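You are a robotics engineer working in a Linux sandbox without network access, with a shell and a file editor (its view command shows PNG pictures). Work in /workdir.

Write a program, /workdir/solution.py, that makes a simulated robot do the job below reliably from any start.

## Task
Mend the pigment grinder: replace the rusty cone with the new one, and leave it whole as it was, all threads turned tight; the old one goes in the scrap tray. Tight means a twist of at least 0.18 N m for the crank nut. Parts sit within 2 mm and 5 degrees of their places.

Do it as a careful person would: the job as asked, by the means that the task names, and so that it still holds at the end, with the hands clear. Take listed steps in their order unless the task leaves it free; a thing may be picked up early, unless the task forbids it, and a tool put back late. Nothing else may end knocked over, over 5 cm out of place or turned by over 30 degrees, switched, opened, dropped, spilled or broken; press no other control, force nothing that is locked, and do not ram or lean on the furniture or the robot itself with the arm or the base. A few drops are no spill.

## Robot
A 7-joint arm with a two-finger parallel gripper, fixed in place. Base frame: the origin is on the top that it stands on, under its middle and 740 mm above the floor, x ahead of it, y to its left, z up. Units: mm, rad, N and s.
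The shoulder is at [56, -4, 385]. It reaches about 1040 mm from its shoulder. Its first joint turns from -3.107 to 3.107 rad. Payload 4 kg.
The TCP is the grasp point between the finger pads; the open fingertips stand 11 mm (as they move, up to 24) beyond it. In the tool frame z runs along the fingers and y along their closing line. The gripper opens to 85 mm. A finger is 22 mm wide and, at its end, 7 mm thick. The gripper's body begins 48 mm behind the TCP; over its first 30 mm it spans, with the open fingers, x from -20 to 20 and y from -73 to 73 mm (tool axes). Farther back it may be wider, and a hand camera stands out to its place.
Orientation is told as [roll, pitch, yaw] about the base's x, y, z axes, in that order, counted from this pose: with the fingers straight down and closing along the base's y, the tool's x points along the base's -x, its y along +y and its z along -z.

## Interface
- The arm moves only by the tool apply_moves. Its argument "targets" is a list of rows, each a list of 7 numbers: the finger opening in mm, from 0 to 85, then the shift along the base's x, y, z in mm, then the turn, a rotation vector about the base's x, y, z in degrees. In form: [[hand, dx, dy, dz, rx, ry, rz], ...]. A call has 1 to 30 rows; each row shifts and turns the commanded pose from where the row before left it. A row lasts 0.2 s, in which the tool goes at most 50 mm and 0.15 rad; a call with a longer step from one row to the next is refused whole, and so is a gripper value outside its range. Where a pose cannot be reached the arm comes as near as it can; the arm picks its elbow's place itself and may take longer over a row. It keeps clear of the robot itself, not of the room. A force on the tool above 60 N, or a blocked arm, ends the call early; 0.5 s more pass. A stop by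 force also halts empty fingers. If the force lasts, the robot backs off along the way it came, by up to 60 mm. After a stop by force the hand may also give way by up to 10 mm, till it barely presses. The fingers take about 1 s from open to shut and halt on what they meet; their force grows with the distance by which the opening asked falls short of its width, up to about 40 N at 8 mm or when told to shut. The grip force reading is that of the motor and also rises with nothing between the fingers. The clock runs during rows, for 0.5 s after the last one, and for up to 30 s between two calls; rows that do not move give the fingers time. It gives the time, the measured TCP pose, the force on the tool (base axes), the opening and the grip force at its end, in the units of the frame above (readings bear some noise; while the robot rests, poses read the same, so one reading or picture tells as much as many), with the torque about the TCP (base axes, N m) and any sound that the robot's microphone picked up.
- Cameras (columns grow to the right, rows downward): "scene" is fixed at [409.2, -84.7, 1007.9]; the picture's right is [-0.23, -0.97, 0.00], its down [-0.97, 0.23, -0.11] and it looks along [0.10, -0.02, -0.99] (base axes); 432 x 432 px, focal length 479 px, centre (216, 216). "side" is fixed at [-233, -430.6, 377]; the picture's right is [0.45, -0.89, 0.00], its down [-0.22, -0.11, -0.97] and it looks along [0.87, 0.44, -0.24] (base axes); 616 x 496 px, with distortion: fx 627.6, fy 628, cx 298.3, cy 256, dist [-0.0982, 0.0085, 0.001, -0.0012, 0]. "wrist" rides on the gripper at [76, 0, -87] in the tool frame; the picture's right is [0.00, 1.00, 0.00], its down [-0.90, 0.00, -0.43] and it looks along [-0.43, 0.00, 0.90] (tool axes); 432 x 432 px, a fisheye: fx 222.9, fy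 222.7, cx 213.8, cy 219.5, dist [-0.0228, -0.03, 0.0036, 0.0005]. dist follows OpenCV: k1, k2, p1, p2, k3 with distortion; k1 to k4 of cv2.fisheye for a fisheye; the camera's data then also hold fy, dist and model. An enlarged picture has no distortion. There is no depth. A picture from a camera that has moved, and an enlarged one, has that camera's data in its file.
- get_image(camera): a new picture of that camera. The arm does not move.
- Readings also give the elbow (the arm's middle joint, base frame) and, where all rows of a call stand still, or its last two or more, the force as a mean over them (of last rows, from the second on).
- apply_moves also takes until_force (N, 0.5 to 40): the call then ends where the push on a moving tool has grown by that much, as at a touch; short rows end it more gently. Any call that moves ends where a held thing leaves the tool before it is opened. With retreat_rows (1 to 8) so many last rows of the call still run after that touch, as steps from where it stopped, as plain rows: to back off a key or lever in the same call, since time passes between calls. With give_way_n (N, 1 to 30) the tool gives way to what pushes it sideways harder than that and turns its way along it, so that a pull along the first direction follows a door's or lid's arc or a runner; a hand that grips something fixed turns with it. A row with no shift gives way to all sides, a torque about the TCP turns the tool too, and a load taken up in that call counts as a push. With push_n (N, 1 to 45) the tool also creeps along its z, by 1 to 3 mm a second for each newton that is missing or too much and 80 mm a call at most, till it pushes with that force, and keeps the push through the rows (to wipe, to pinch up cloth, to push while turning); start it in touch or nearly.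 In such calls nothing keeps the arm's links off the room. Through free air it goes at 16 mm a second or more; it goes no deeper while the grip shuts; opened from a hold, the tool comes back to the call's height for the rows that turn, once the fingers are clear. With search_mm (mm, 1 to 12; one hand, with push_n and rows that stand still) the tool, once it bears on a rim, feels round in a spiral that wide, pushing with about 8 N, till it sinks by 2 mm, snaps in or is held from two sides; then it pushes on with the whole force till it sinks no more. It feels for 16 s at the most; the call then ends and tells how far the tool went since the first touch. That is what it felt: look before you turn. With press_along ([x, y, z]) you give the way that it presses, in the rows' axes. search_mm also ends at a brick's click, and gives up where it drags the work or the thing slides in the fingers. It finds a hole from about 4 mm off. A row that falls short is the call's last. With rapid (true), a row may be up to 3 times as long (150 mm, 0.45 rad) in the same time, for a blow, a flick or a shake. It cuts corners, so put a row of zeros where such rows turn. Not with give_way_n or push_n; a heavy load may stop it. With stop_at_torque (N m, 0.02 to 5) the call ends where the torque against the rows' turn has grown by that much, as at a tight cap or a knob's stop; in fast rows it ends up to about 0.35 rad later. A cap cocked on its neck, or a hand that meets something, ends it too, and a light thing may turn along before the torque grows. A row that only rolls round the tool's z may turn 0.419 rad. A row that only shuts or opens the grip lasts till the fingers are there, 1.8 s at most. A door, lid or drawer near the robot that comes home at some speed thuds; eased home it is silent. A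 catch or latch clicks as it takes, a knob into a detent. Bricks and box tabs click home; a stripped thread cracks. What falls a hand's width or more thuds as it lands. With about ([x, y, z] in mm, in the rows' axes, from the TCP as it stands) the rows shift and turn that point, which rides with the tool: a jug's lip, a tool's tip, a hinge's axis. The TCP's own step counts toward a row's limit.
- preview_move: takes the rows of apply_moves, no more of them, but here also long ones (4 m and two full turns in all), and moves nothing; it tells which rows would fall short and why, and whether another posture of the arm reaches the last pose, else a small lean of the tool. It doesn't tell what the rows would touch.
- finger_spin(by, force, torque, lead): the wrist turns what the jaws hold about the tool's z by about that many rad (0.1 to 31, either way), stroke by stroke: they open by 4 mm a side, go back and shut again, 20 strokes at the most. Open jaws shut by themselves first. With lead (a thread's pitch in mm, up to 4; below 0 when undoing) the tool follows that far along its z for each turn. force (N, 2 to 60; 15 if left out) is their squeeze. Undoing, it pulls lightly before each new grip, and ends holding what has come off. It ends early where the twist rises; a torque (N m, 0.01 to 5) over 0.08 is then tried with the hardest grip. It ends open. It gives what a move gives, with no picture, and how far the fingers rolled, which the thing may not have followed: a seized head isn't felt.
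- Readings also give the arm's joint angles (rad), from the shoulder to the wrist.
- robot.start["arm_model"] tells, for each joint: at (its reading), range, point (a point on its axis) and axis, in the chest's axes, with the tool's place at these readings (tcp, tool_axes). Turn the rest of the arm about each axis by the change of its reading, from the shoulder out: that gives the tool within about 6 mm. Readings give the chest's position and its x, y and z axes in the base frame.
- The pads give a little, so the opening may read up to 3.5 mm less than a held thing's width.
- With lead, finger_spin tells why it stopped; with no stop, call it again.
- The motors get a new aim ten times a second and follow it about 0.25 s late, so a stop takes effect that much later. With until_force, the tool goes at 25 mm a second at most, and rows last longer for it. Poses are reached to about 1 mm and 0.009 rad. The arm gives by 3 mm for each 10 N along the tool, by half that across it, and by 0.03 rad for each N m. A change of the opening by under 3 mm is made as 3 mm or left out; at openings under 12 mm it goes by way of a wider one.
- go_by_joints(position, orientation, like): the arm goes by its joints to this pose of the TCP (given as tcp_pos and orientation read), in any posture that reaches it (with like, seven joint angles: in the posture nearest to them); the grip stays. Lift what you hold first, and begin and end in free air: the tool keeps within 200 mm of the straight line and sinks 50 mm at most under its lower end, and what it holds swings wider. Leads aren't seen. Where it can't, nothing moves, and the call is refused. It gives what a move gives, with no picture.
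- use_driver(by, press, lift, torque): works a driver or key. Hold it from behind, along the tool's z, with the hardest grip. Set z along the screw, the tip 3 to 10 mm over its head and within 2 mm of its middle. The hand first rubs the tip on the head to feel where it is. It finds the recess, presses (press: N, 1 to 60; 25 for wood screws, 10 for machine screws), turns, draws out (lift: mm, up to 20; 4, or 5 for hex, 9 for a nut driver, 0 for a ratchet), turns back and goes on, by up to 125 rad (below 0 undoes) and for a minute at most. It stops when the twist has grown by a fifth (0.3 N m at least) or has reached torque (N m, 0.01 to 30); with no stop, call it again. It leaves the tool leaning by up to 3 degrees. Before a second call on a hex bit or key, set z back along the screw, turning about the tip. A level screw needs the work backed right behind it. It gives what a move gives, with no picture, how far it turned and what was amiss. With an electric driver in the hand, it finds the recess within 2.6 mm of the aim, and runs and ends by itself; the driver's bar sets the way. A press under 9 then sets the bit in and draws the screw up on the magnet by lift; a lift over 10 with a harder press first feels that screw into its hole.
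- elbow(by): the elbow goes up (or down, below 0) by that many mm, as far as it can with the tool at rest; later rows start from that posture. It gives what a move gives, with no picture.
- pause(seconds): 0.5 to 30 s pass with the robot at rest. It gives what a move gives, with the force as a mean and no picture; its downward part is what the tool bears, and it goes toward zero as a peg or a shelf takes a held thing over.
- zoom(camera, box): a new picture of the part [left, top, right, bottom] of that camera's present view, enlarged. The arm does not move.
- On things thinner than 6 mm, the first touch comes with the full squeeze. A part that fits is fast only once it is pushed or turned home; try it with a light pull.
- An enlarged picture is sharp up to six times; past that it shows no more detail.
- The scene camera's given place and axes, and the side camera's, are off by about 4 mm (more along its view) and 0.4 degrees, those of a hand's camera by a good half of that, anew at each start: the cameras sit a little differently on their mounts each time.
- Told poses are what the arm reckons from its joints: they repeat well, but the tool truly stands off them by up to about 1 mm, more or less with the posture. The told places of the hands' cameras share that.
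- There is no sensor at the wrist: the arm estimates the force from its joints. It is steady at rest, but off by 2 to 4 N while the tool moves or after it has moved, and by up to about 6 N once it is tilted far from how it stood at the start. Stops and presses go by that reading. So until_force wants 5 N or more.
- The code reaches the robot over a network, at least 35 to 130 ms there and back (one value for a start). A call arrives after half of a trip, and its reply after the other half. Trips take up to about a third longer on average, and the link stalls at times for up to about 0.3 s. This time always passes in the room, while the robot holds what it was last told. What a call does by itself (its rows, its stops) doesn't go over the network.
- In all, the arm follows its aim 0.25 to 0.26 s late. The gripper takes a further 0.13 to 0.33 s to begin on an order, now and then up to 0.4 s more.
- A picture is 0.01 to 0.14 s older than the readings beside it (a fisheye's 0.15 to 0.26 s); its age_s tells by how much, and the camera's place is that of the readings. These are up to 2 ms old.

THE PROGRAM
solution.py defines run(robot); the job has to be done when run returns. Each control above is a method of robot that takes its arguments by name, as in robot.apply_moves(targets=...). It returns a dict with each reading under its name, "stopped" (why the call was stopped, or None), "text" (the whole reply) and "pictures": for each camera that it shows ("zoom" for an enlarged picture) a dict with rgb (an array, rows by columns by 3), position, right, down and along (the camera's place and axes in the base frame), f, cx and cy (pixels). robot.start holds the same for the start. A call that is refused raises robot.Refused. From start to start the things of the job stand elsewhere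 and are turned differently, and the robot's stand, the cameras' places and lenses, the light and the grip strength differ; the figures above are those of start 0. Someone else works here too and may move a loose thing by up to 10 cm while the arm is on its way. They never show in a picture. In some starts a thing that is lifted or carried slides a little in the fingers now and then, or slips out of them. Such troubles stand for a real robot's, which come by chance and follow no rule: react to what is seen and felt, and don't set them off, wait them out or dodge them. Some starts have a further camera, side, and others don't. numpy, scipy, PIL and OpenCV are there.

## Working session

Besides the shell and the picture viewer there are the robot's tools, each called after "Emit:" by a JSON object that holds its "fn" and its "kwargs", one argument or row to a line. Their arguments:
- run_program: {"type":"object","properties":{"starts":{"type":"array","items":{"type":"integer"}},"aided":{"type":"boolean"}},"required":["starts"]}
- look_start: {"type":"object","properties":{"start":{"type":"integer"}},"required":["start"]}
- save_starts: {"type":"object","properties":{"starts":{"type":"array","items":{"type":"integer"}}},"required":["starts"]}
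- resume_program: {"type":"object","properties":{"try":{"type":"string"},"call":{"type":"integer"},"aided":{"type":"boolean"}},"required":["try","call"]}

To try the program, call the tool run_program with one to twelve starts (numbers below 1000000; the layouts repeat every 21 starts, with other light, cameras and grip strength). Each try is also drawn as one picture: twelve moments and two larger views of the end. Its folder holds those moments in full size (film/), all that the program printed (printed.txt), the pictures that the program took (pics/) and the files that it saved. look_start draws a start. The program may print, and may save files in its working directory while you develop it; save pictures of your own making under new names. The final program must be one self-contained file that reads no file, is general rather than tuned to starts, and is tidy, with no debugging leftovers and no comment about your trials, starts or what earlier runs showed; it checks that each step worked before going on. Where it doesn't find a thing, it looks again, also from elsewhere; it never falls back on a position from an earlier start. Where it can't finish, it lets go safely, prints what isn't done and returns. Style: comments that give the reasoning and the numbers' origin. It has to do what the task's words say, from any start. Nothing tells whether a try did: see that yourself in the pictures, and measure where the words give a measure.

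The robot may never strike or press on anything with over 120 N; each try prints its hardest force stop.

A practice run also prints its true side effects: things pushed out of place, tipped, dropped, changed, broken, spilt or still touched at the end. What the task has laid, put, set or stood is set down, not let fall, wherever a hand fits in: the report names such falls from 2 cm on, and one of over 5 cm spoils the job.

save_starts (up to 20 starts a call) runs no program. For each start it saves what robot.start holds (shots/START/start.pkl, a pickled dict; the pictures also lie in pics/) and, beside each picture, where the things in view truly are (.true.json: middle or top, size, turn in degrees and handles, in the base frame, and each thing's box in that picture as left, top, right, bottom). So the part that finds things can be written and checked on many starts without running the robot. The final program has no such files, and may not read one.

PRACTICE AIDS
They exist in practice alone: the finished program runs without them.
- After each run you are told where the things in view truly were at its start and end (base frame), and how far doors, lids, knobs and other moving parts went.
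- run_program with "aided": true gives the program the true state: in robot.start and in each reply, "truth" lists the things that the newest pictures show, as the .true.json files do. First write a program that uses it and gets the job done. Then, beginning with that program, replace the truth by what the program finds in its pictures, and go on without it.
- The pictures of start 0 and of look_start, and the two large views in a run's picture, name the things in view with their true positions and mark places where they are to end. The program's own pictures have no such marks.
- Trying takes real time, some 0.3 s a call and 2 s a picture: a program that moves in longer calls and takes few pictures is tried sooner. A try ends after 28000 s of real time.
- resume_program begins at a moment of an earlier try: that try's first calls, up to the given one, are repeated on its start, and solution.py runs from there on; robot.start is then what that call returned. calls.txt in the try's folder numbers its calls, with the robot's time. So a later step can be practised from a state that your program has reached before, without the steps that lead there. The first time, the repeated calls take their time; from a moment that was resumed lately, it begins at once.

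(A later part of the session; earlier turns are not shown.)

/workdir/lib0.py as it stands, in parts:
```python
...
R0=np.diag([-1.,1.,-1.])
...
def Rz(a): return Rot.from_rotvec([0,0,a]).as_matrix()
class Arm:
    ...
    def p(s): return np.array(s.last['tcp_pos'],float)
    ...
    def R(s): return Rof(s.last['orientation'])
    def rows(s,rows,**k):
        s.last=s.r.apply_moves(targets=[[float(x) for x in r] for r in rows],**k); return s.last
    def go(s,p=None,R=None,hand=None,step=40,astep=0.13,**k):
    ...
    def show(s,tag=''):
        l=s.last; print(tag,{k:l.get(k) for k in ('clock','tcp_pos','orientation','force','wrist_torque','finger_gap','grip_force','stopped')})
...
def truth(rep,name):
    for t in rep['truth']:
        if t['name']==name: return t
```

Emit:
{"fn": "run_program", "kwargs": {
  "starts": [0],
  "aided": true
}}

```text
start 0: the program ran to its end; ended at 10 s after 16 calls; force stops 0; side effects: none; picture: runs/002_start0/film.png
truly, at the start (base frame, mm): pigment grinder middle [435.0, -20.0, 65.0], turned -11.0 degrees; new cone middle [213.0, -12.0, 25.0], turned -17.0 degrees; grinder hopper middle [435.0, -20.0, 68.0], turned -11.0 degrees; hopper cover middle [435.0, -20.0, 95.0], turned -11.0 degrees; grinder crank middle [464.0, -25.0, 121.0], turned -11.0 degrees; crank nut middle [435.0, -20.0, 128.0], turned -11.0 degrees; scrap top [736.0, -11.0, 4.0], turned 7.0 degrees; letter r block middle [200.0, -132.0, 12.0], turned -14.0 degrees
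truly, at the end (base frame, mm): pigment grinder middle [435.0, -20.0, 65.0], turned -11.0 degrees; new cone middle [213.0, -12.0, 25.0], turned -17.0 degrees; grinder hopper middle [435.0, -20.0, 68.0], turned -11.0 degrees; hopper cover middle [435.0, -20.0, 95.0], turned -11.0 degrees; grinder crank middle [464.0, -25.0, 121.0], turned -11.0 degrees; crank nut middle [435.0, -20.0, 128.0], turned -11.0 degrees; scrap top [736.0, -11.0, 4.0], turned 7.0 degrees; grinder leaflet middle [450.0, 181.0, 133.0], turned -1.0 degrees; spares board middle [213.0, -12.0, 9.0], turned -17.0 degrees; letter r block middle [200.0, -132.0, 12.0], turned -14.0 degrees; scrap tray middle [736.0, -11.0, 13.0], turned 7.0 degrees; etching paper middle [310.0, 420.0, 110.0], its own corners [[405.0, 345.0, 110.0], [405.0, 495.0, 110.0], [215.0, 495.0, 110.0], [215.0, 345.0, 110.0]], 100% lying open
er r block', 'centre': [200.0, -132.0, 12.0], 'size': [30.0, 34.0, 23.0], 'yaw': -14.0, 'tilt': 0, 'foot_top_z': [0.0, 23.0]}]
dict_keys(['stopped', 'text', '1.80 times; it has an f, cx and cy of its own', 'truth', 'pictures']) 1.80 times; it has an f, cx and cy of its own
{'position': array([-233. , -430.6,  377. ]), 'right': array([ 0.4495, -0.8933,  0.    ]), 'down': array([-0.2157, -0.1086, -0.9704]), 'along': array([ 0.8668,  0.4362, -0.2415]), 'f': 1132.5, 'cx': 608.7, 'cy': 177.6, 'age_s': 0.051, 'rgb': (500, 616, 3)}
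 {'clock': 2.7, 'tcp_pos': [435.1, -19.4, 259.2], 'orientation': [-0.003, 0.002, 0.0], 'force': [-1.6, -0.3, 1.0], 'wrist_torque': [0.21, -0.13, 0.1], 'finger_gap': 85.3, 'grip_force': 0.0, 'stopped': None}
clock: 2.7
tcp_pos: [435.1, -19.4, 259.2]
orientation: [-0.003, 0.002, 0.0]
force: [-1.6, -0.3, 1.0]
wrist_torque: [0.21, -0.13, 0.1]
finger_gap: 85.3
grip_force: 0.0
joint angles: [-0.009, 0.347, 0.056, 1.962, -0.021, 0.836, -3.065]
elbow: [204.1, -6.9, 779.9]
joints allow a turn about the tool's z of: [1.222, -6.283]
chest position: [-0.2, 0.1, 384.8]
chest axes: [[1.0, 0.0, 0.0], [0.0, 1.0, 0.0], [0.0, 0.0, 1.0]] dict_keys(['stopped', 'text', 'clock', 'tcp_pos', 'orientation', 'force', 'wrist_torque', 'finger_gap', 'grip_force', 'joint angles', 'elbow', "joints allow a turn about the tool's z of", 'chest position', 'chest axes', 'truth', 'pictures']) dict_keys([])
 {'clock': 3.8, 'tcp_pos': [435.0, -20.4, 200.4], 'orientation': [0.0, 0.002, 0.002], 'force': [-0.3, 0.6, 2.8], 'wrist_torque': [0.04, 0.0, 0.11], 'finger_gap': 85.3, 'grip_force': 0.1, 'stopped': None}
{'position': array([359.4, -20.8, 286.7]), 'right': array([-2.7e-03,  1.0e+00, -8.0e-04]), 'down': array([0.9028, 0.0028, 0.43  ]), 'along': array([ 4.300e-01,  4.000e-04, -9.028e-01]), 'f': 575.1, 'cx': 212.1, 'cy': 167.8, 'age_s': 0.186, 'rgb': (432, 432, 3)}
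 {'clock': 5.1, 'tcp_pos': [434.4, -20.2, 279.8], 'orientation': [0.002, -0.007, 0.0], 'force': [0.3, -0.1, 1.0], 'wrist_torque': [0.08, 0.09, 0.19], 'finger_gap': 85.3, 'grip_force': 0.1, 'stopped': None}
 {'clock': 8.4, 'tcp_pos': [435.1, -20.2, 279.7], 'orientation': [0.001, 0.0, 1.567], 'force': [0.7, 0.3, 0.1], 'wrist_torque': [-0.01, 0.15, 0.09], 'finger_gap': 85.3, 'grip_force': 0.0, 'stopped': None}
 {'clock': 9.7, 'tcp_pos': [434.6, 40.8, 259.8], 'orientation': [0.005, -0.297, 1.573], 'force': [-0.4, -0.2, 1.0], 'wrist_torque': [0.25, -0.09, 0.15], 'finger_gap': 85.3, 'grip_force': 0.1, 'stopped': None}
```

```bash
cd /workdir; ls -R runs/002_start0; cat runs/002_start0/calls.txt; cat > mont.py <<'E'
import sys,cv2,numpy as np
out=sys.argv[1]; cols=int(sys.argv[2]); S=int(sys.argv[3]); fs=sys.argv[4:]
ims=[]
for f in fs:
    i=cv2.imread(f); k=S/max(i.shape[:2]); i=cv2.resize(i,None,fx=k,fy=k,interpolation=cv2.INTER_CUBIC if k>1 else cv2.INTER_AREA)
    c=np.zeros((S,S,3),np.uint8); c[:min(S,i.shape[0]),:min(S,i.shape[1])]=i[:S,:S]
    cv2.putText(c,'/'.join(f.split('/')[-3::2])[-34:],(3,12),0,0.42,(0,255,255),1); ims.append(c)
while len(ims)%cols: ims.append(ims[0]*0)
cv2.imwrite(out,np.vstack([np.hstack(ims[i:i+cols]) for i in range(0,len(ims),cols)]))
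E
python3 mont.py pics/a.png 3 600 $(ls runs/002_start0/pics/*.png | sed -n 4,9p);  python3 mont.py pics/b.png 3 600 $(ls runs/002_start0/pics/*.png | sed -n 10,15p)
```

```text
runs/002_start0:
calls.txt
film
film.png
pics
printed.txt
solution.py

runs/002_start0/film:
00_0s.png
01_0s.png
02_5s.png
03_5s.png
04_5s.png
05_5s.png
06_10s.png
07_10s.png
08_10s.png
09_10s.png
10_10s.png
11_10s.png

runs/002_start0/pics:
000_scene.json
000_scene.png
000_side.json
000_side.png
000_wrist.json
000_wrist.png
001_zoom.json
001_zoom.png
002_zoom.json
002_zoom.png
003_zoom.json
003_zoom.png
006_wrist.json
006_wrist.png
007_zoom.json
007_zoom.png
011_wrist.json
011_wrist.png
013_wrist.json
013_wrist.png
014_zoom.json
014_zoom.png
015_zoom.json
015_zoom.png
016_zoom.json
016_zoom.png
018_zoom.json
018_zoom.png
1 0.1 s zoom
2 0.3 s zoom
3 0.5 s zoom
4 2.7 s apply_moves
5 3.8 s apply_moves
6 4.0 s get_image
7 4.1 s zoom
8 5.1 s apply_moves
9 8.4 s apply_moves
10 8.5 s get_image
11 9.7 s apply_moves
12 9.9 s get_image
13 10.0 s zoom
14 10.1 s zoom
15 10.3 s zoom
16 10.4 s zoom
```

View /workdir/pics/a.png

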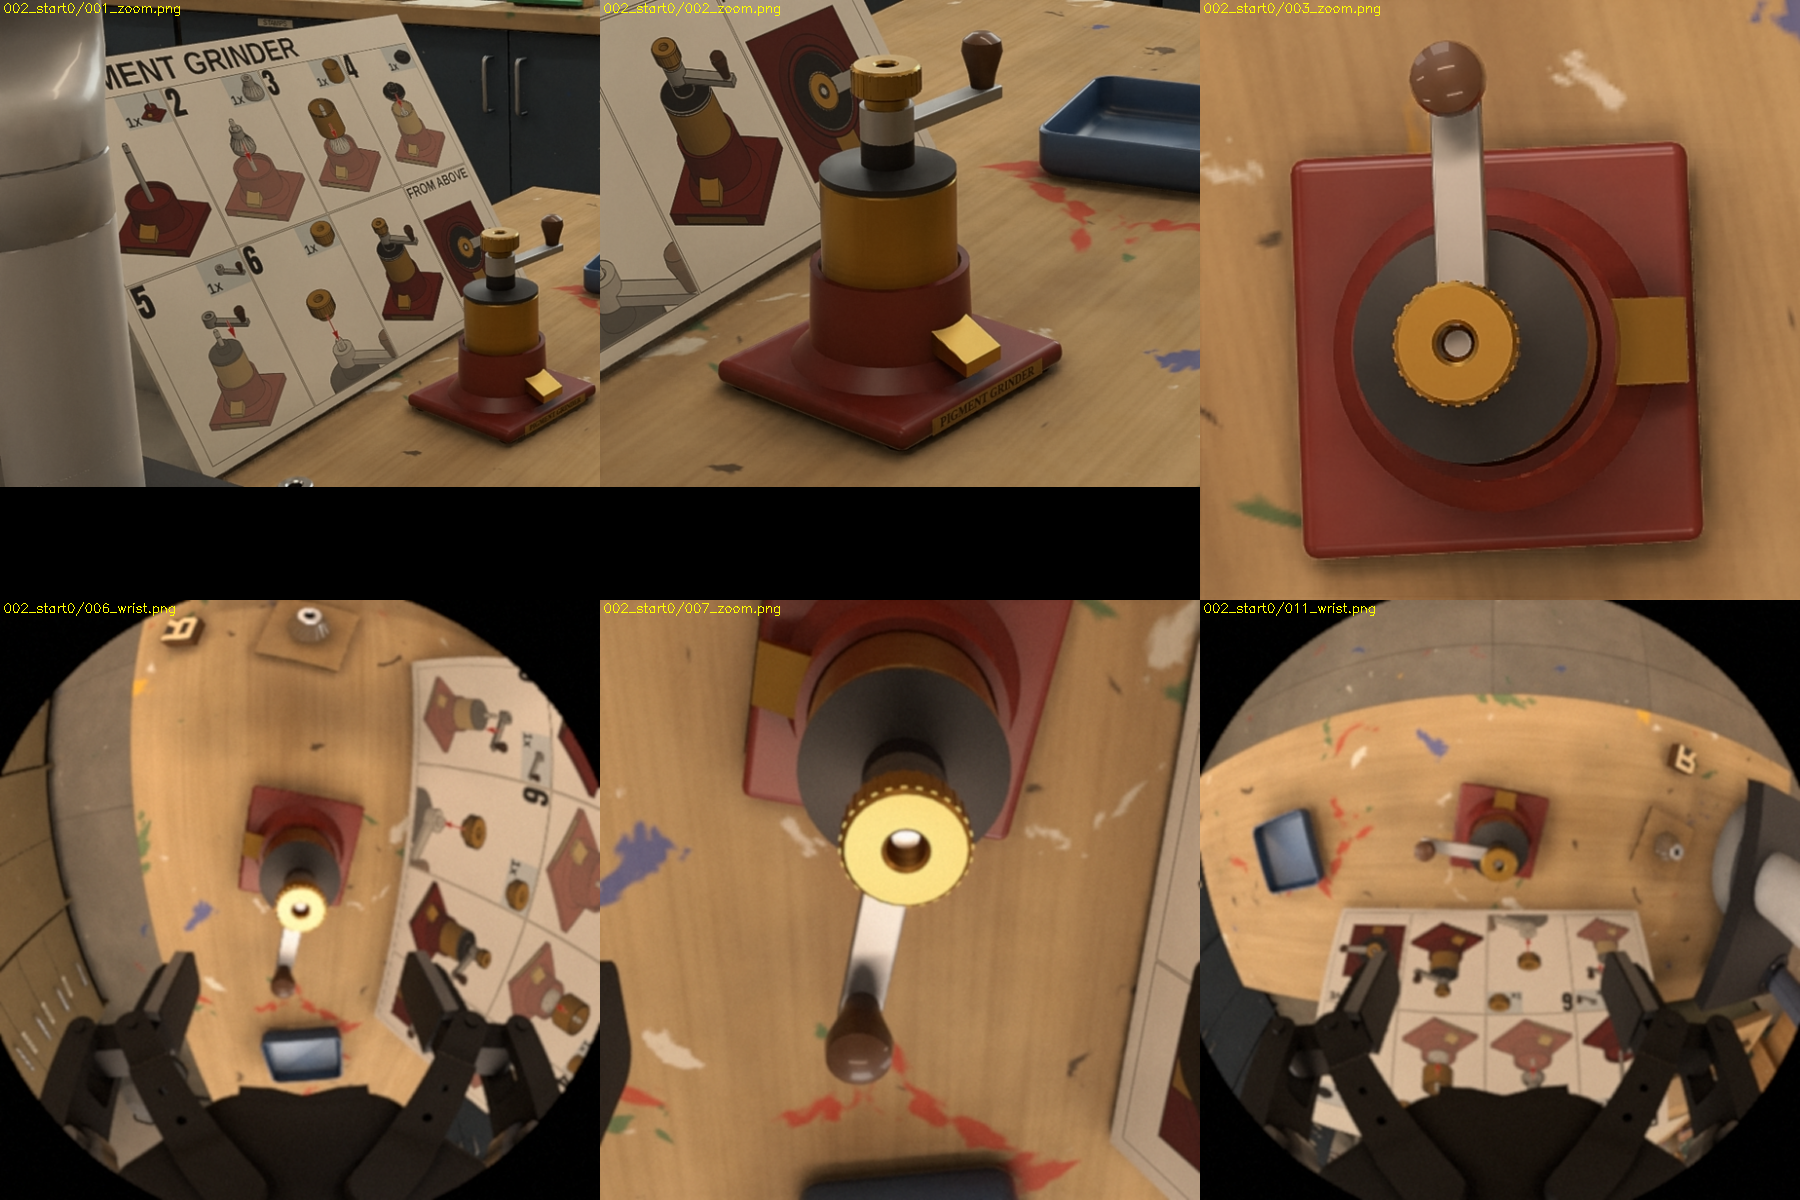

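View /workdir/pics/b.png

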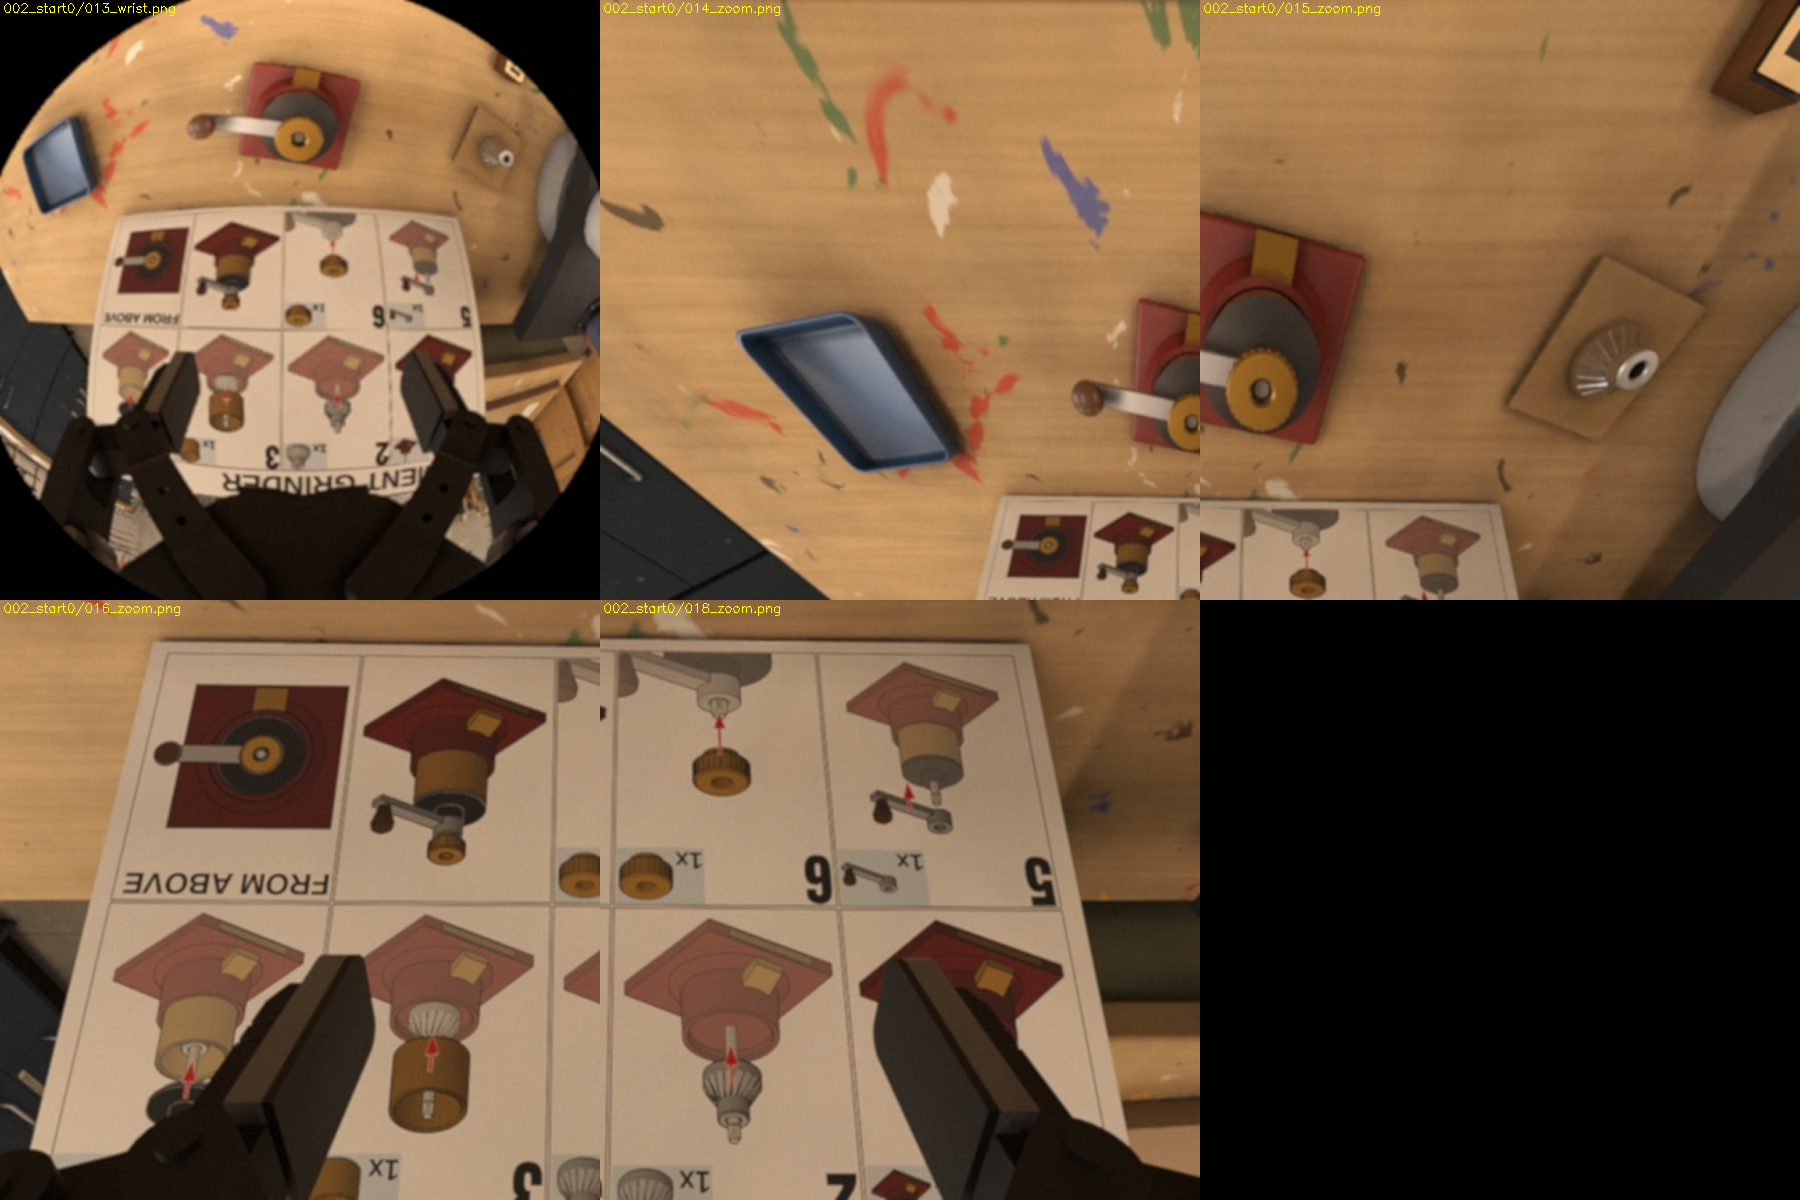

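```bash
cd /workdir; cat >> lib0.py <<'E'
def proj(pic,P):
    d=np.atleast_2d(P)-np.array(pic['position'])
    x=d@np.array(pic['right']);y=d@np.array(pic['down']);z=d@np.array(pic['along'])
    a,b=x/z,y/z; r=np.hypot(a,b)+1e-12
    if pic.get('model')=='fisheye':
        k=pic['dist'];t=np.arctan2(np.hypot(x,y),z);td=t*(1+k[0]*t**2+k[1]*t**4+k[2]*t**6+k[3]*t**8)
        h=np.hypot(x,y)+1e-12; a,b=x/h*td,y/h*td
    elif pic.get('model')=='radial':
        k=pic['dist'];s=1+k[0]*r**2+k[1]*r**4+k[4]*r**6
        a,b=a*s+2*k[2]*a*b+k[3]*(r*r+2*a*a),b*s+k[2]*(r*r+2*b*b)+2*k[3]*a*b
    return np.stack([pic['f']*a+pic['cx'],pic.get('fy',pic['f'])*b+pic['cy']],1)
def zoom_at(robot,cam,P,half_px,pic=None):
    if pic is None:
        pic=robot.start['pictures'][cam] if cam!='wrist' and cam in robot.start['pictures'] else robot.get_image(camera=cam)['pictures'][cam]
    u,v=proj(pic,P)[0]
    return robot.zoom(camera=cam,box=[int(u-half_px),int(v-half_px),int(u+half_px),int(v+half_px)])['pictures']['zoom']
E
cat > ex2.py <<'E'
def run(robot):
    a=Arm(robot)
    g=np.array([435.,-20,0])
    zoom_at(robot,'side',g+[0,0,115],42)
    zoom_at(robot,'side',[213,-12,25],42)
    zoom_at(robot,'scene',[213,-12,25],36)
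    a.go([435,-20,220],Rz(0.5)@R0); a.show(); print(a.last['joint angles'],a.last["joints allow a turn about the tool's z of"] if "joints allow a turn about the tool's z of" in a.last else None)
    for i in range(3): a.rows([[85,0,0,0,0,0,0]]); a.show('zero')
    for i in range(5): a.rows([[85,0.3,0,0,0,0,0]]); a.show('+.3x')
    for i in range(5): a.rows([[85,-0.3,0,0,0,0,0]]); a.show('-.3x')
    for i in range(3): a.rows([[85,0,1,0,0,0,0]]); a.show('+1y')
    for i in range(3): a.rows([[85,0,-1,0,0,0,0]]); a.show('-1y')
    for h in (60,45,28,20,10,0):
        a.rows([[h,0,0,0,0,0,0]]); a.show('gap%d'%h)
        zoom_at(robot,'side',[435,-20,225],55)
    a.go(hand=45); 
    a.go([435,-20,149]); a.show(); a.go([435,-20,149]); a.show()
    zoom_at(robot,'side',g+[0,0,135],42)
    r=robot.finger_spin(by=-6,force=30,lead=-1.5); a.last=r; print(r['text'])
    zoom_at(robot,'side',g+[0,0,135],42)
    r=robot.finger_spin(by=-30,force=30,lead=-1.5); a.last=r; print(r['text'])
    zoom_at(robot,'side',g+[0,0,135],42)
    print(r['truth'])
E
cat lib0.py ex2.py > solution.py
```

```text
(no output)
```

Emit:
{"fn": "run_program", "kwargs": {
  "starts": [0],
  "aided": true
}}

```text
start 0: the program ran to its end; ended at 123 s after 43 calls; force stops 0; side effects: none; picture: runs/003_start0/film.png
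truly, at the start (base frame, mm): pigment grinder middle [435.0, -20.0, 65.0], turned -11.0 degrees; new cone middle [213.0, -12.0, 25.0], turned -17.0 degrees; grinder hopper middle [435.0, -20.0, 68.0], turned -11.0 degrees; hopper cover middle [435.0, -20.0, 95.0], turned -11.0 degrees; grinder crank middle [464.0, -25.0, 121.0], turned -11.0 degrees; crank nut middle [435.0, -20.0, 128.0], turned -11.0 degrees; scrap top [736.0, -11.0, 4.0], turned 7.0 degrees; letter r block middle [200.0, -132.0, 12.0], turned -14.0 degrees
truly, at the end (base frame, mm): pigment grinder middle [435.0, -20.0, 65.0], turned -11.0 degrees; new cone middle [213.0, -12.0, 25.0], turned -17.0 degrees; grinder hopper middle [435.0, -20.0, 68.0], turned -11.0 degrees; hopper cover middle [435.0, -20.0, 95.0], turned -11.0 degrees; grinder crank middle [465.0, -25.0, 120.0], turned -10.0 degrees; crank nut middle [435.0, -20.0, 132.0], turned -3.0 degrees; scrap top [736.0, -11.0, 4.0], turned 7.0 degrees; grinder leaflet middle [450.0, 181.0, 133.0], turned -1.0 degrees; spares board middle [213.0, -12.0, 9.0], turned -17.0 degrees; letter r block middle [200.0, -132.0, 12.0], turned -14.0 degrees; scrap tray middle [736.0, -11.0, 13.0], turned 7.0 degrees
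.6], 'orientation': [0.002, 0.0, 0.498], 'force': [0.9, 0.8, 3.7], 'wrist_torque': [-0.03, 0.16, 0.08], 'finger_gap': 45.6, 'grip_force': 0.0, 'stopped': None}
clock: 59.7
tcp_pos: [434.9, -19.5, 149.6]
orientation: [-0.002, -0.005, -2.925]
force: [0.5, 0.5, 1.1]
mean force: [0.53, 0.52, 1.13]
wrist_torque: [0.1, 0.06, 0.17]
finger_gap: 41.1
grip_force: 0.0
joint angles: [-0.482, 0.679, -0.607, 2.059, 0.67, 0.614, -0.375]
elbow: [288.1, -127.0, 715.0]
chest position: [-0.2, 0.1, 384.8]
chest axes: [[1.0, 0.0, 0.0], [0.0, 1.0, 0.0], [0.0, 0.0, 1.0]]
fingers rolled: -6.004
strokes: 3
clock: 122.7
tcp_pos: [434.5, -19.7, 153.0]
orientation: [-0.009, 0.007, 0.738]
force: [0.7, 0.4, 0.7]
mean force: [0.71, 0.48, 0.71]
wrist_torque: [0.11, 0.21, 0.12]
finger_gap: 41.1
grip_force: 0.0
joint angles: [-0.756, 0.93, -1.129, 2.056, 1.11, 0.958, 2.876]
elbow: [297.1, -236.0, 641.1]
chest position: [-0.2, 0.1, 384.8]
chest axes: [[1.0, 0.0, 0.0], [0.0, 1.0, 0.0], [0.0, 0.0, 1.0]]
fingers rolled: -13.09
strokes: 5
[{'name': 'pigment grinder', 'centre': [435.0, -20.0, 65.0], 'size': [104.0, 104.0, 129.0], 'yaw': -11.0, 'tilt': 0, 'foot_top_z': [0.0, 129.0]}, {'name': 'new cone', 'centre': [213.0, -12.0, 25.0], 'size': [40.0, 40.0, 34.0], 'yaw': -17.0, 'tilt': 0, 'foot_top_z': [8.0, 42.0]}, {'name': 'grinder hopper', 'centre': [435.0, -20.0, 68.0], 'size': [56.0, 56.0, 44.0], 'yaw': -11.0, 'tilt': 0, 'foot_top_z': [46.0, 90.0]}, {'name': 'hopper cover', 'centre': [435.0, -20.0, 95.0], 'size': [56.0, 56.0, 22.0], 'yaw': -11.0, 'tilt': 0, 'foot_top_z': [84.0, 106.0]}, {'name': 'grinder crank', 'centre': [465.0, -25.0, 120.0], 'size': [81.0, 23.0, 30.0], 'yaw': -10.0, 'tilt': 3, 'foot_top_z': [103.0, 137.0]}, {'name': 'crank nut', 'centre': [435.0, -20.0, 132.0], 'size': [28.0, 28.0, 17.0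], 'yaw': -3.0, 'tilt': 0, 'foot_top_z': [124.0, 141.0]}, {'name': 'scrap', 'top': [736.0, -11.0, 4.0], 'size': [104.0, 104.0], 'yaw': 7.0}, {'name': 'grinder leaflet', 'centre': [450.0, 181.0, 133.0], 'size': [420.0, 193.0, 265.0], 'yaw': -1.0, 'tilt': 0, 'foot_top_z': [0.0, 265.0]}, {'name': 'spares board', 'centre': [213.0, -12.0, 9.0], 'size': [80.0, 80.0, 17.0], 'yaw': -17.0, 'tilt': 0, 'foot_top_z': [0.0, 17.0]}, {'name': 'letter r block', 'centre': [200.0, -132.0, 12.0], 'size': [30.0, 34.0, 23.0], 'yaw': -14.0, 'tilt': 0, 'foot_top_z': [0.0, 23.0]}, {'name': 'scrap tray', 'centre': [736.0, -11.0, 13.0], 'size': [110.0, 110.0, 26.0], 'yaw': 7.0, 'tilt': 0, 'foot_top_z': [0.0, 26.0]}]
```

```bash
cd /workdir; head -34 runs/003_start0/printed.txt | cut -c1-220 | sed "s/'//g"; python3 mont.py pics/a.png 4 450 runs/003_start0/pics/*zoom.png
```

```text
 {clock: 3.0, tcp_pos: [435.5, -18.9, 220.1], orientation: [0.0, 0.004, 0.497], force: [-1.5, -0.1, 2.1], wrist_torque: [0.16, -0.27, 0.22], finger_gap: 85.3, grip_force: 0.0, stopped: None}
[-0.168, 0.429, -0.154, 2.007, 0.101, 0.712, -2.691] [1.571, -6.283]
zero {clock: 3.8, tcp_pos: [435.2, -19.6, 220.1], orientation: [0.002, 0.0, 0.497], force: [-1.0, 0.1, 2.6], wrist_torque: [0.22, -0.09, 0.13], finger_gap: 85.3, grip_force: 0.1, stopped: None}
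zero {clock: 4.7, tcp_pos: [435.2, -19.6, 220.2], orientation: [0.002, 0.0, 0.497], force: [-0.9, 0.1, 2.6], wrist_torque: [0.23, -0.09, 0.13], finger_gap: 85.3, grip_force: 0.0, stopped: None}
zero {clock: 5.5, tcp_pos: [435.2, -19.6, 220.1], orientation: [0.002, 0.0, 0.497], force: [-0.9, 0.0, 2.6], wrist_torque: [0.22, -0.08, 0.14], finger_gap: 85.3, grip_force: 0.0, stopped: None}
+.3x {clock: 6.4, tcp_pos: [435.2, -19.6, 220.2], orientation: [0.002, 0.0, 0.497], force: [-0.9, 0.1, 2.6], wrist_torque: [0.22, -0.09, 0.13], finger_gap: 85.3, grip_force: 0.1, stopped: None}
+.3x {clock: 7.3, tcp_pos: [436.2, -19.9, 220.2], orientation: [0.002, 0.0, 0.497], force: [-0.3, 0.6, 2.3], wrist_torque: [0.08, -0.07, 0.09], finger_gap: 85.3, grip_force: 0.1, stopped: None}
+.3x {clock: 8.1, tcp_pos: [436.2, -19.9, 220.2], orientation: [0.002, 0.0, 0.497], force: [-0.3, 0.6, 2.3], wrist_torque: [0.08, -0.07, 0.08], finger_gap: 85.3, grip_force: 0.1, stopped: None}
+.3x {clock: 9.0, tcp_pos: [436.2, -19.9, 220.2], orientation: [0.002, 0.0, 0.497], force: [-0.3, 0.6, 2.3], wrist_torque: [0.08, -0.07, 0.09], finger_gap: 85.3, grip_force: 0.0, stopped: None}
+.3x {clock: 9.8, tcp_pos: [437.2, -20.0, 220.3], orientation: [0.002, 0.0, 0.497], force: [-0.8, 0.9, 1.0], wrist_torque: [0.06, -0.12, 0.06], finger_gap: 85.3, grip_force: 0.0, stopped: None}
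-.3x {clock: 10.7, tcp_pos: [437.1, -20.0, 220.3], orientation: [0.002, 0.0, 0.497], force: [-0.8, 0.9, 0.9], wrist_torque: [0.06, -0.12, 0.06], finger_gap: 85.3, grip_force: 0.2, stopped: None}
-.3x {clock: 11.5, tcp_pos: [436.3, -19.7, 220.1], orientation: [0.002, 0.0, 0.497], force: [0.1, 0.5, 0.5], wrist_torque: [0.14, 0.01, 0.05], finger_gap: 85.3, grip_force: 0.0, stopped: None}
-.3x {clock: 12.3, tcp_pos: [436.3, -19.8, 220.1], orientation: [0.002, 0.0, 0.497], force: [0.1, 0.6, 0.5], wrist_torque: [0.16, 0.01, 0.06], finger_gap: 85.3, grip_force: 0.1, stopped: None}
-.3x {clock: 13.2, tcp_pos: [436.3, -19.7, 220.0], orientation: [0.002, 0.0, 0.497], force: [0.1, 0.5, 0.4], wrist_torque: [0.14, 0.01, 0.06], finger_gap: 85.3, grip_force: 0.1, stopped: None}
-.3x {clock: 14.0, tcp_pos: [435.2, -19.4, 220.3], orientation: [0.002, 0.0, 0.497], force: [0.9, 2.6, 0.7], wrist_torque: [-0.16, 0.15, 0.08], finger_gap: 85.3, grip_force: 0.1, stopped: None}
+1y {clock: 14.8, tcp_pos: [435.4, -18.5, 220.3], orientation: [0.002, 0.0, 0.497], force: [1.1, 1.8, 0.9], wrist_torque: [-0.11, 0.23, 0.03], finger_gap: 85.3, grip_force: 0.0, stopped: None}
+1y {clock: 15.8, tcp_pos: [435.7, -17.4, 220.0], orientation: [0.002, 0.0, 0.497], force: [0.5, 0.8, 1.1], wrist_torque: [-0.02, 0.16, 0.02], finger_gap: 85.3, grip_force: 0.0, stopped: None}
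+1y {clock: 16.6, tcp_pos: [435.7, -17.5, 220.0], orientation: [0.002, 0.0, 0.497], force: [0.5, 0.8, 1.1], wrist_torque: [-0.01, 0.18, 0.02], finger_gap: 85.3, grip_force: 0.0, stopped: None}
-1y {clock: 17.5, tcp_pos: [435.6, -17.5, 219.9], orientation: [0.002, 0.0, 0.497], force: [0.5, 0.5, 2.6], wrist_torque: [-0.01, 0.18, 0.15], finger_gap: 85.3, grip_force: 0.0, stopped: None}
-1y {clock: 18.3, tcp_pos: [435.6, -18.5, 220.1], orientation: [0.002, 0.0, 0.497], force: [1.0, 1.0, 2.0], wrist_torque: [-0.08, 0.26, 0.17], finger_gap: 85.3, grip_force: 0.0, stopped: None}
-1y {clock: 19.2, tcp_pos: [435.0, -19.5, 220.1], orientation: [0.002, 0.0, 0.497], force: [1.2, 0.6, 2.1], wrist_torque: [0.03, 0.27, 0.12], finger_gap: 85.3, grip_force: 0.0, stopped: None}
gap60 {clock: 20.4, tcp_pos: [435.0, -19.5, 220.0], orientation: [0.002, 0.0, 0.497], force: [1.2, 0.6, 2.1], wrist_torque: [0.02, 0.28, 0.12], finger_gap: 60.5, grip_force: 0.1, stopped: None}
gap45 {clock: 21.8, tcp_pos: [435.0, -19.5, 220.0], orientation: [0.002, 0.0, 0.497], force: [1.2, 0.6, 2.0], wrist_torque: [0.02, 0.27, 0.12], finger_gap: 45.2, grip_force: 0.1, stopped: None}
gap28 {clock: 23.2, tcp_pos: [435.0, -19.5, 220.0], orientation: [0.002, 0.0, 0.497], force: [1.1, 0.7, 2.0], wrist_torque: [0.03, 0.26, 0.13], finger_gap: 28.6, grip_force: 0.0, stopped: None}
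gap20 {clock: 24.6, tcp_pos: [435.0, -19.5, 219.9], orientation: [0.002, 0.0, 0.497], force: [1.2, 0.6, 2.1], wrist_torque: [0.02, 0.28, 0.11], finger_gap: 20.4, grip_force: 0.0, stopped: None}
gap10 {clock: 26.0, tcp_pos: [435.0, -19.5, 219.9], orientation: [0.002, 0.0, 0.497], force: [1.2, 0.7, 2.0], wrist_torque: [0.02, 0.28, 0.13], finger_gap: 10.5, grip_force: 0.1, stopped: None}
gap0 {clock: 27.6, tcp_pos: [435.0, -19.5, 219.9], orientation: [0.002, 0.0, 0.497], force: [1.2, 0.7, 2.0], wrist_torque: [0.02, 0.27, 0.12], finger_gap: 0.0, grip_force: 30.0, stopped: None}
 {clock: 30.6, tcp_pos: [435.5, -20.4, 149.6], orientation: [0.002, 0.001, 0.499], force: [-0.1, 1.1, 2.3], wrist_torque: [0.01, 0.09, 0.11], finger_gap: 45.6, grip_force: 0.0, stopped: None}
 {clock: 31.4, tcp_pos: [434.3, -20.2, 148.6], orientation: [0.002, 0.0, 0.498], force: [0.9, 0.8, 3.7], wrist_torque: [-0.03, 0.16, 0.08], finger_gap: 45.6, grip_force: 0.0, stopped: None}
clock: 59.7
tcp_pos: [434.9, -19.5, 149.6]
orientation: [-0.002, -0.005, -2.925]
force: [0.5, 0.5, 1.1]
mean force: [0.53, 0.52, 1.13]
```

View /workdir/pics/a.png

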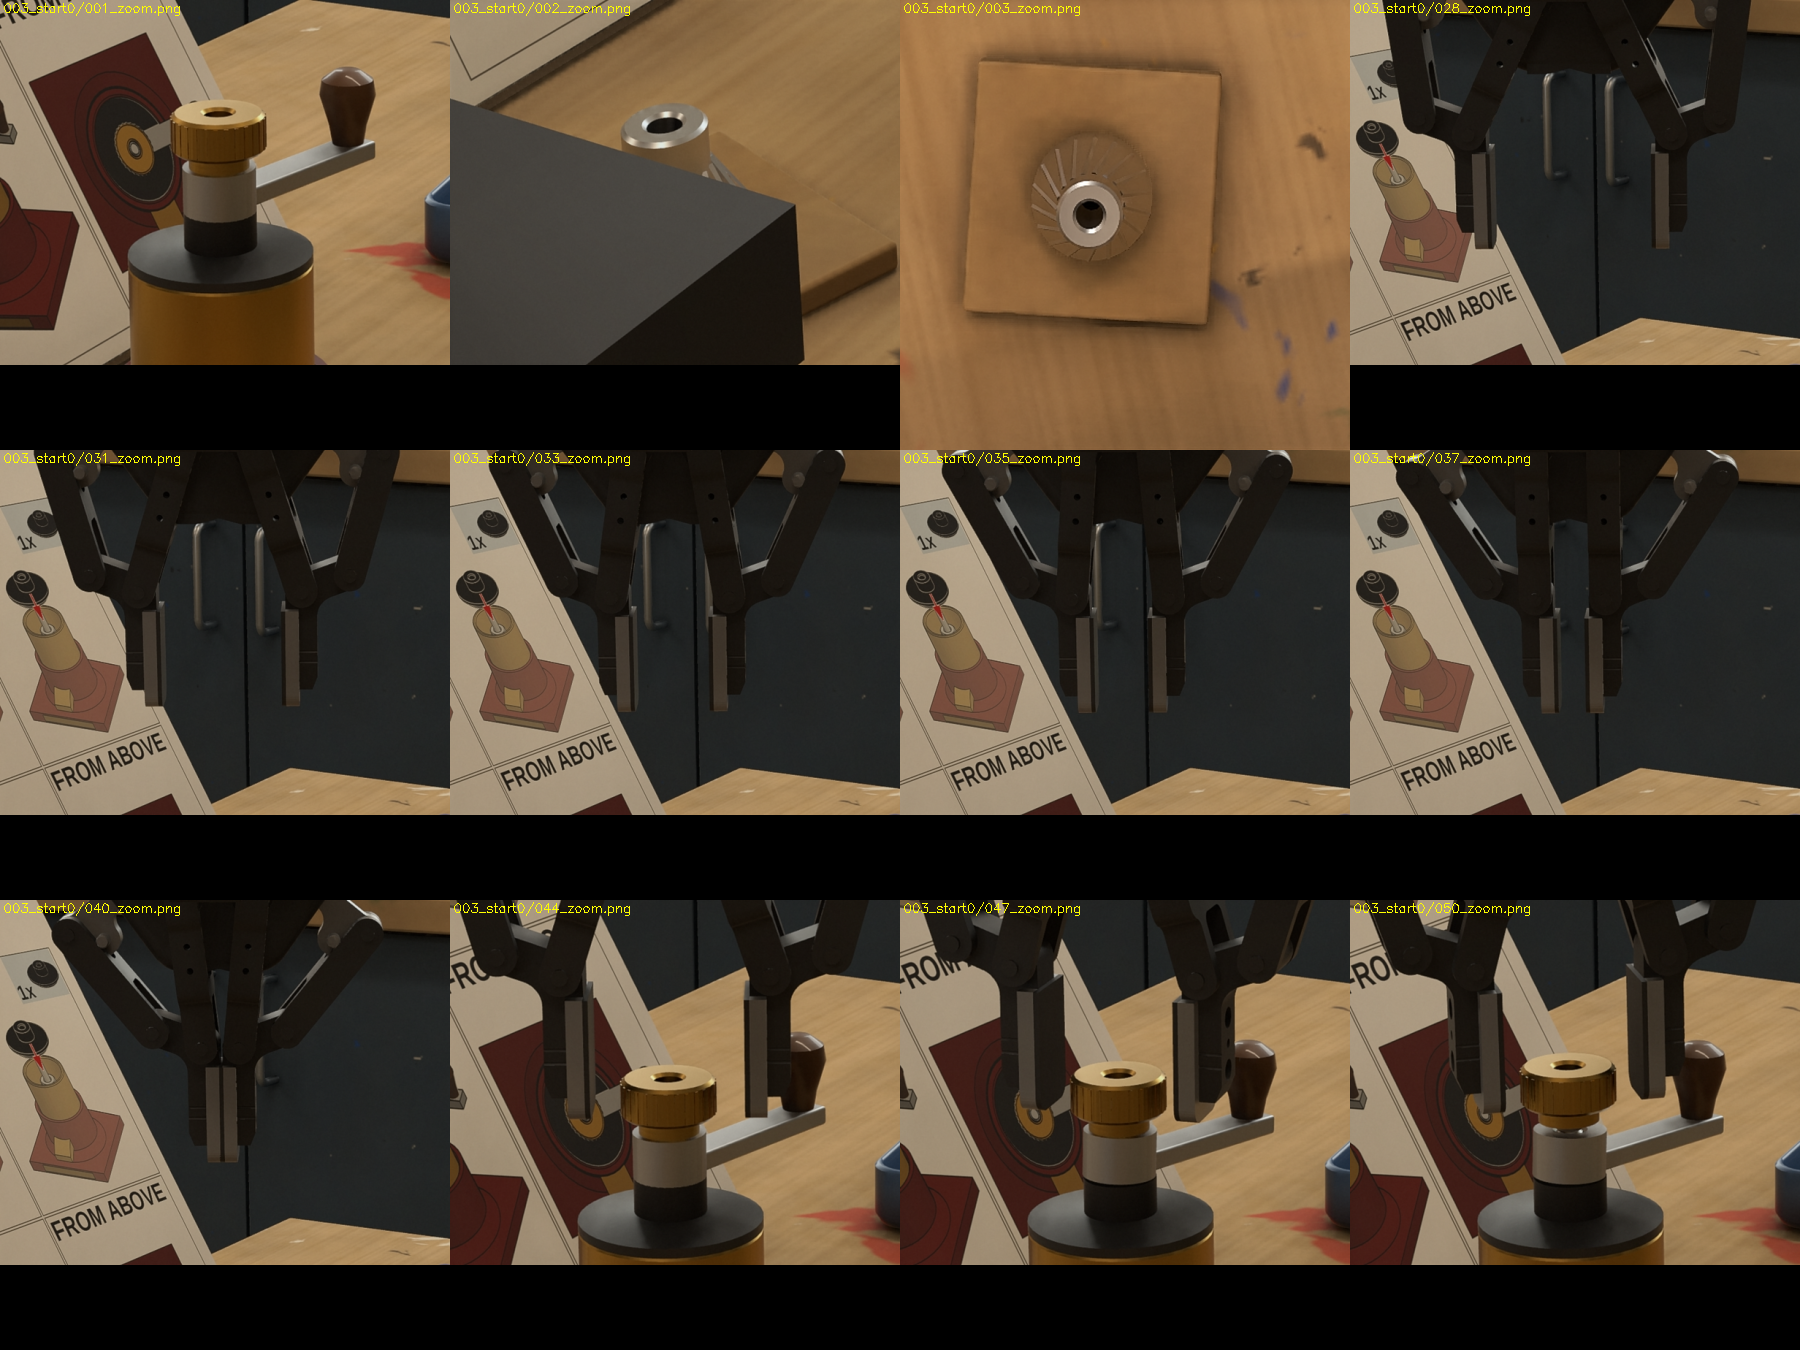

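```bash
cd /workdir; cat >> lib0.py <<'E'
def wrap(a): return (a+np.pi)%(2*np.pi)-np.pi
class Arm2(Arm):
    def __init__(s,robot):
        Arm.__init__(s,robot); s.sync()
    def sync(s): s.cp=s.p.copy(); s.cR=s.R.copy()
    def rows(s,rows,**k):
        Arm.rows(s,rows,**k)
        if s.last['stopped'] or k: s.sync()
        else:
            for r in rows:
                s.cp=s.cp+np.array(r[1:4]); s.cR=Rot.from_rotvec(np.radians(r[4:7])).as_matrix()@s.cR
        return s.last
    @property
    def yaw(s): M=s.cR@R0.T; return np.arctan2(M[1,0]-M[0,1],M[0,0]+M[1,1])
    def go(s,p=None,R=None,hand=None,step=40,astep=0.13,**k):
        if hand is not None: s.hand=hand
        d=np.zeros(3) if p is None else np.array(p,float)-s.cp
        w=np.zeros(3) if R is None else Rot.from_matrix(R@s.cR.T).as_rotvec()
        n=int(max(1,np.ceil(np.linalg.norm(d)/step),np.ceil(np.linalg.norm(w)/astep)))
        rows=[[s.hand,*(d/n),*np.degrees(w/n)]]*n
        while rows:
            s.rows(rows[:30],**k); rows=rows[30:]
            if s.last['stopped']: break
        return s.last
    def roll(s,ang,dz=0,step=0.4,**k):
        n=int(np.ceil(abs(ang)/step)); 
        return s.rows([[s.hand,0,0,dz/n,0,0,np.degrees(ang/n)]]*n,**k)
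    def grip(s,h): s.hand=h; return s.rows([[h,0,0,0,0,0,0]])
    def show(s,tag=''):
        l=s.last; print(tag,*[l.get(k) for k in ('clock','tcp_pos','orientation','force','wrist_torque','finger_gap','grip_force','stopped','joint angles')],l.get('sound',''))
def tr(a,*names):
    for n in names:
        t=truth(a.last,n)
        print('   T',n,t and (t['centre'],t['yaw'],t['tilt'],t['foot_top_z']))
E
cat > ex3.py <<'E'
def run(robot):
    a=Arm2(robot)
    g=np.array([435.,-20,0])
    side=robot.get_image(camera='side')['pictures']['side']
    a.go([435,-20,153],Rz(a.yaw)@R0,hand=41)
    a.show()
    a.roll(-5.6); a.show('back')
    for i in range(5):
        a.grip(20); a.show('grip')
        a.roll(5.6,1.25*5.6/6.283); a.show('roll'); tr(a,'crank nut','pigment grinder')
        z=a.cp.copy()
        a.go(z+[0,0,2]); a.show('pull'); tr(a,'crank nut','pigment grinder')
        t=truth(a.last,'crank nut')
        zoom_at(robot,'side',g+[0,0,135],42,side)
        if a.last['force'][2]>-2.5 and t['foot_top_z'][0]>129: break
        a.go(z)
        a.grip(38); a.roll(-5.6); a.show('back')
E
cat lib0.py ex3.py > solution.py
```

```text
(no output)
```

Emit:
{"fn": "resume_program", "kwargs": {
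  "try": "003_start0",
  "call": 42,
  "aided": true
}}

```text
start 0: the program ran to its end; ended at 180 s after 28 calls; force stops 0; side effects: hm nut is still touched; picture: runs/004_start0/film.png
truly, at the start (base frame, mm): pigment grinder middle [435.0, -20.0, 65.0], turned -11.0 degrees; new cone middle [213.0, -12.0, 25.0], turned -17.0 degrees; grinder hopper middle [435.0, -20.0, 68.0], turned -11.0 degrees; hopper cover middle [435.0, -20.0, 95.0], turned -11.0 degrees; grinder crank middle [464.0, -25.0, 121.0], turned -11.0 degrees; crank nut middle [435.0, -20.0, 128.0], turned -11.0 degrees; scrap top [736.0, -11.0, 4.0], turned 7.0 degrees; letter r block middle [200.0, -132.0, 12.0], turned -14.0 degrees
truly, at the end (base frame, mm): pigment grinder middle [435.0, -20.0, 65.0], turned -11.0 degrees; new cone middle [213.0, -12.0, 25.0], turned -17.0 degrees; grinder hopper middle [435.0, -20.0, 68.0], turned -11.0 degrees; hopper cover middle [435.0, -20.0, 95.0], turned -11.0 degrees; grinder crank middle [465.0, -25.0, 120.0], turned -10.0 degrees; crank nut middle [436.0, -20.0, 139.0], turned -160.0 degrees; scrap top [736.0, -11.0, 4.0], turned 7.0 degrees; grinder leaflet middle [450.0, 181.0, 133.0], turned -1.0 degrees; spares board middle [213.0, -12.0, 9.0], turned -17.0 degrees; letter r block middle [200.0, -132.0, 12.0], turned -14.0 degrees; scrap tray middle [736.0, -11.0, 13.0], turned 7.0 degrees
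03, -0.003, 1.422] [-2.3, 2.2, 1.9] [-0.14, 0.16, 0.22] 27.9 28.7 None [0.536, 0.702, 0.862, 2.105, -0.841, 0.723, -0.831] 
roll 149.6 [434.8, -19.7, 155.9] [-0.003, 0.0, 0.745] [-1.3, 2.4, -0.9] [0.24, 0.32, 0.14] 27.9 28.3 None [-0.841, 1.201, -1.452, 2.053, 1.29, 1.304, 2.737] 
   T crank nut ([435.0, -20.0, 134.0], -80.0, 0, [126.0, 143.0])
   T pigment grinder ([435.0, -20.0, 65.0], -11.0, 0, [0.0, 129.0])
pull 150.5 [434.8, -19.7, 155.9] [-0.003, 0.0, 0.745] [-0.1, 2.6, -6.0] [0.23, 0.24, 0.14] 27.9 28.7 None [-0.841, 1.201, -1.452, 2.053, 1.29, 1.304, 2.737] 
   T crank nut ([435.0, -20.0, 134.0], -80.0, 0, [126.0, 143.0])
   T pigment grinder ([435.0, -20.0, 65.0], -11.0, 0, [0.0, 129.0])
back 157.3 [435.2, -19.6, 156.2] [0.0, 0.0, 1.415] [1.8, -0.2, 1.7] [0.11, 0.4, 0.22] 38.1 0.0 None [0.562, 0.716, 0.902, 2.1, -0.857, 0.75, -0.824] 
grip 159.3 [434.8, -19.5, 156.0] [0.002, 0.0, 1.428] [1.0, 0.1, 1.6] [0.09, 0.27, 0.13] 27.2 30.6 None [0.559, 0.716, 0.897, 2.1, -0.853, 0.749, -0.815] 
roll 163.9 [435.0, -19.8, 157.3] [-0.001, -0.002, 0.747] [-3.0, 2.4, -0.8] [0.19, -0.05, 0.16] 27.2 30.1 None [-0.845, 1.215, -1.471, 2.051, 1.295, 1.325, 2.733] 
   T crank nut ([435.0, -20.0, 136.0], -122.0, 0, [127.0, 144.0])
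   T pigment grinder ([435.0, -20.0, 65.0], -11.0, 0, [0.0, 129.0])
pull 164.8 [435.0, -19.7, 157.3] [-0.002, 0.0, 0.743] [-1.2, 1.3, -5.2] [0.19, -0.1, 0.19] 27.2 30.3 None [-0.843, 1.211, -1.468, 2.051, 1.295, 1.321, 2.73] 
   T crank nut ([435.0, -20.0, 136.0], -122.0, 0, [127.0, 144.0])
   T pigment grinder ([435.0, -20.0, 65.0], -11.0, 0, [0.0, 129.0])
back 171.9 [435.0, -19.8, 157.9] [0.0, -0.004, 1.419] [-1.0, 0.2, 1.5] [0.18, -0.08, 0.14] 38.4 0.0 None [0.604, 0.747, 0.983, 2.1, -0.911, 0.805, -0.764] 
grip 173.8 [434.7, -20.2, 157.7] [0.004, -0.003, 1.421] [-0.5, 0.7, 0.8] [0.09, 0.0, 0.12] 27.5 31.3 None [0.602, 0.749, 0.983, 2.1, -0.908, 0.806, -0.764] 
roll 178.5 [435.0, -20.4, 159.4] [0.0, -0.002, 0.747] [-2.7, 2.8, -0.7] [0.09, 0.44, 0.21] 27.5 30.9 None [-0.848, 1.232, -1.496, 2.047, 1.299, 1.351, 2.731] 
   T crank nut ([436.0, -20.0, 137.0], -160.0, 0, [129.0, 146.0])
   T pigment grinder ([435.0, -20.0, 65.0], -11.0, 0, [0.0, 129.0])
pull 179.4 [435.6, -20.0, 160.9] [-0.003, 0.002, 0.742] [0.8, 1.3, -1.5] [-0.02, 0.15, 0.18] 27.5 30.4 None [-0.845, 1.223, -1.492, 2.046, 1.295, 1.351, 2.726] 
   T crank nut ([436.0, -20.0, 139.0], -160.0, 1, [130.0, 148.0])
   T pigment grinder ([435.0, -20.0, 65.0], -11.0, 0, [0.0, 129.0])
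```

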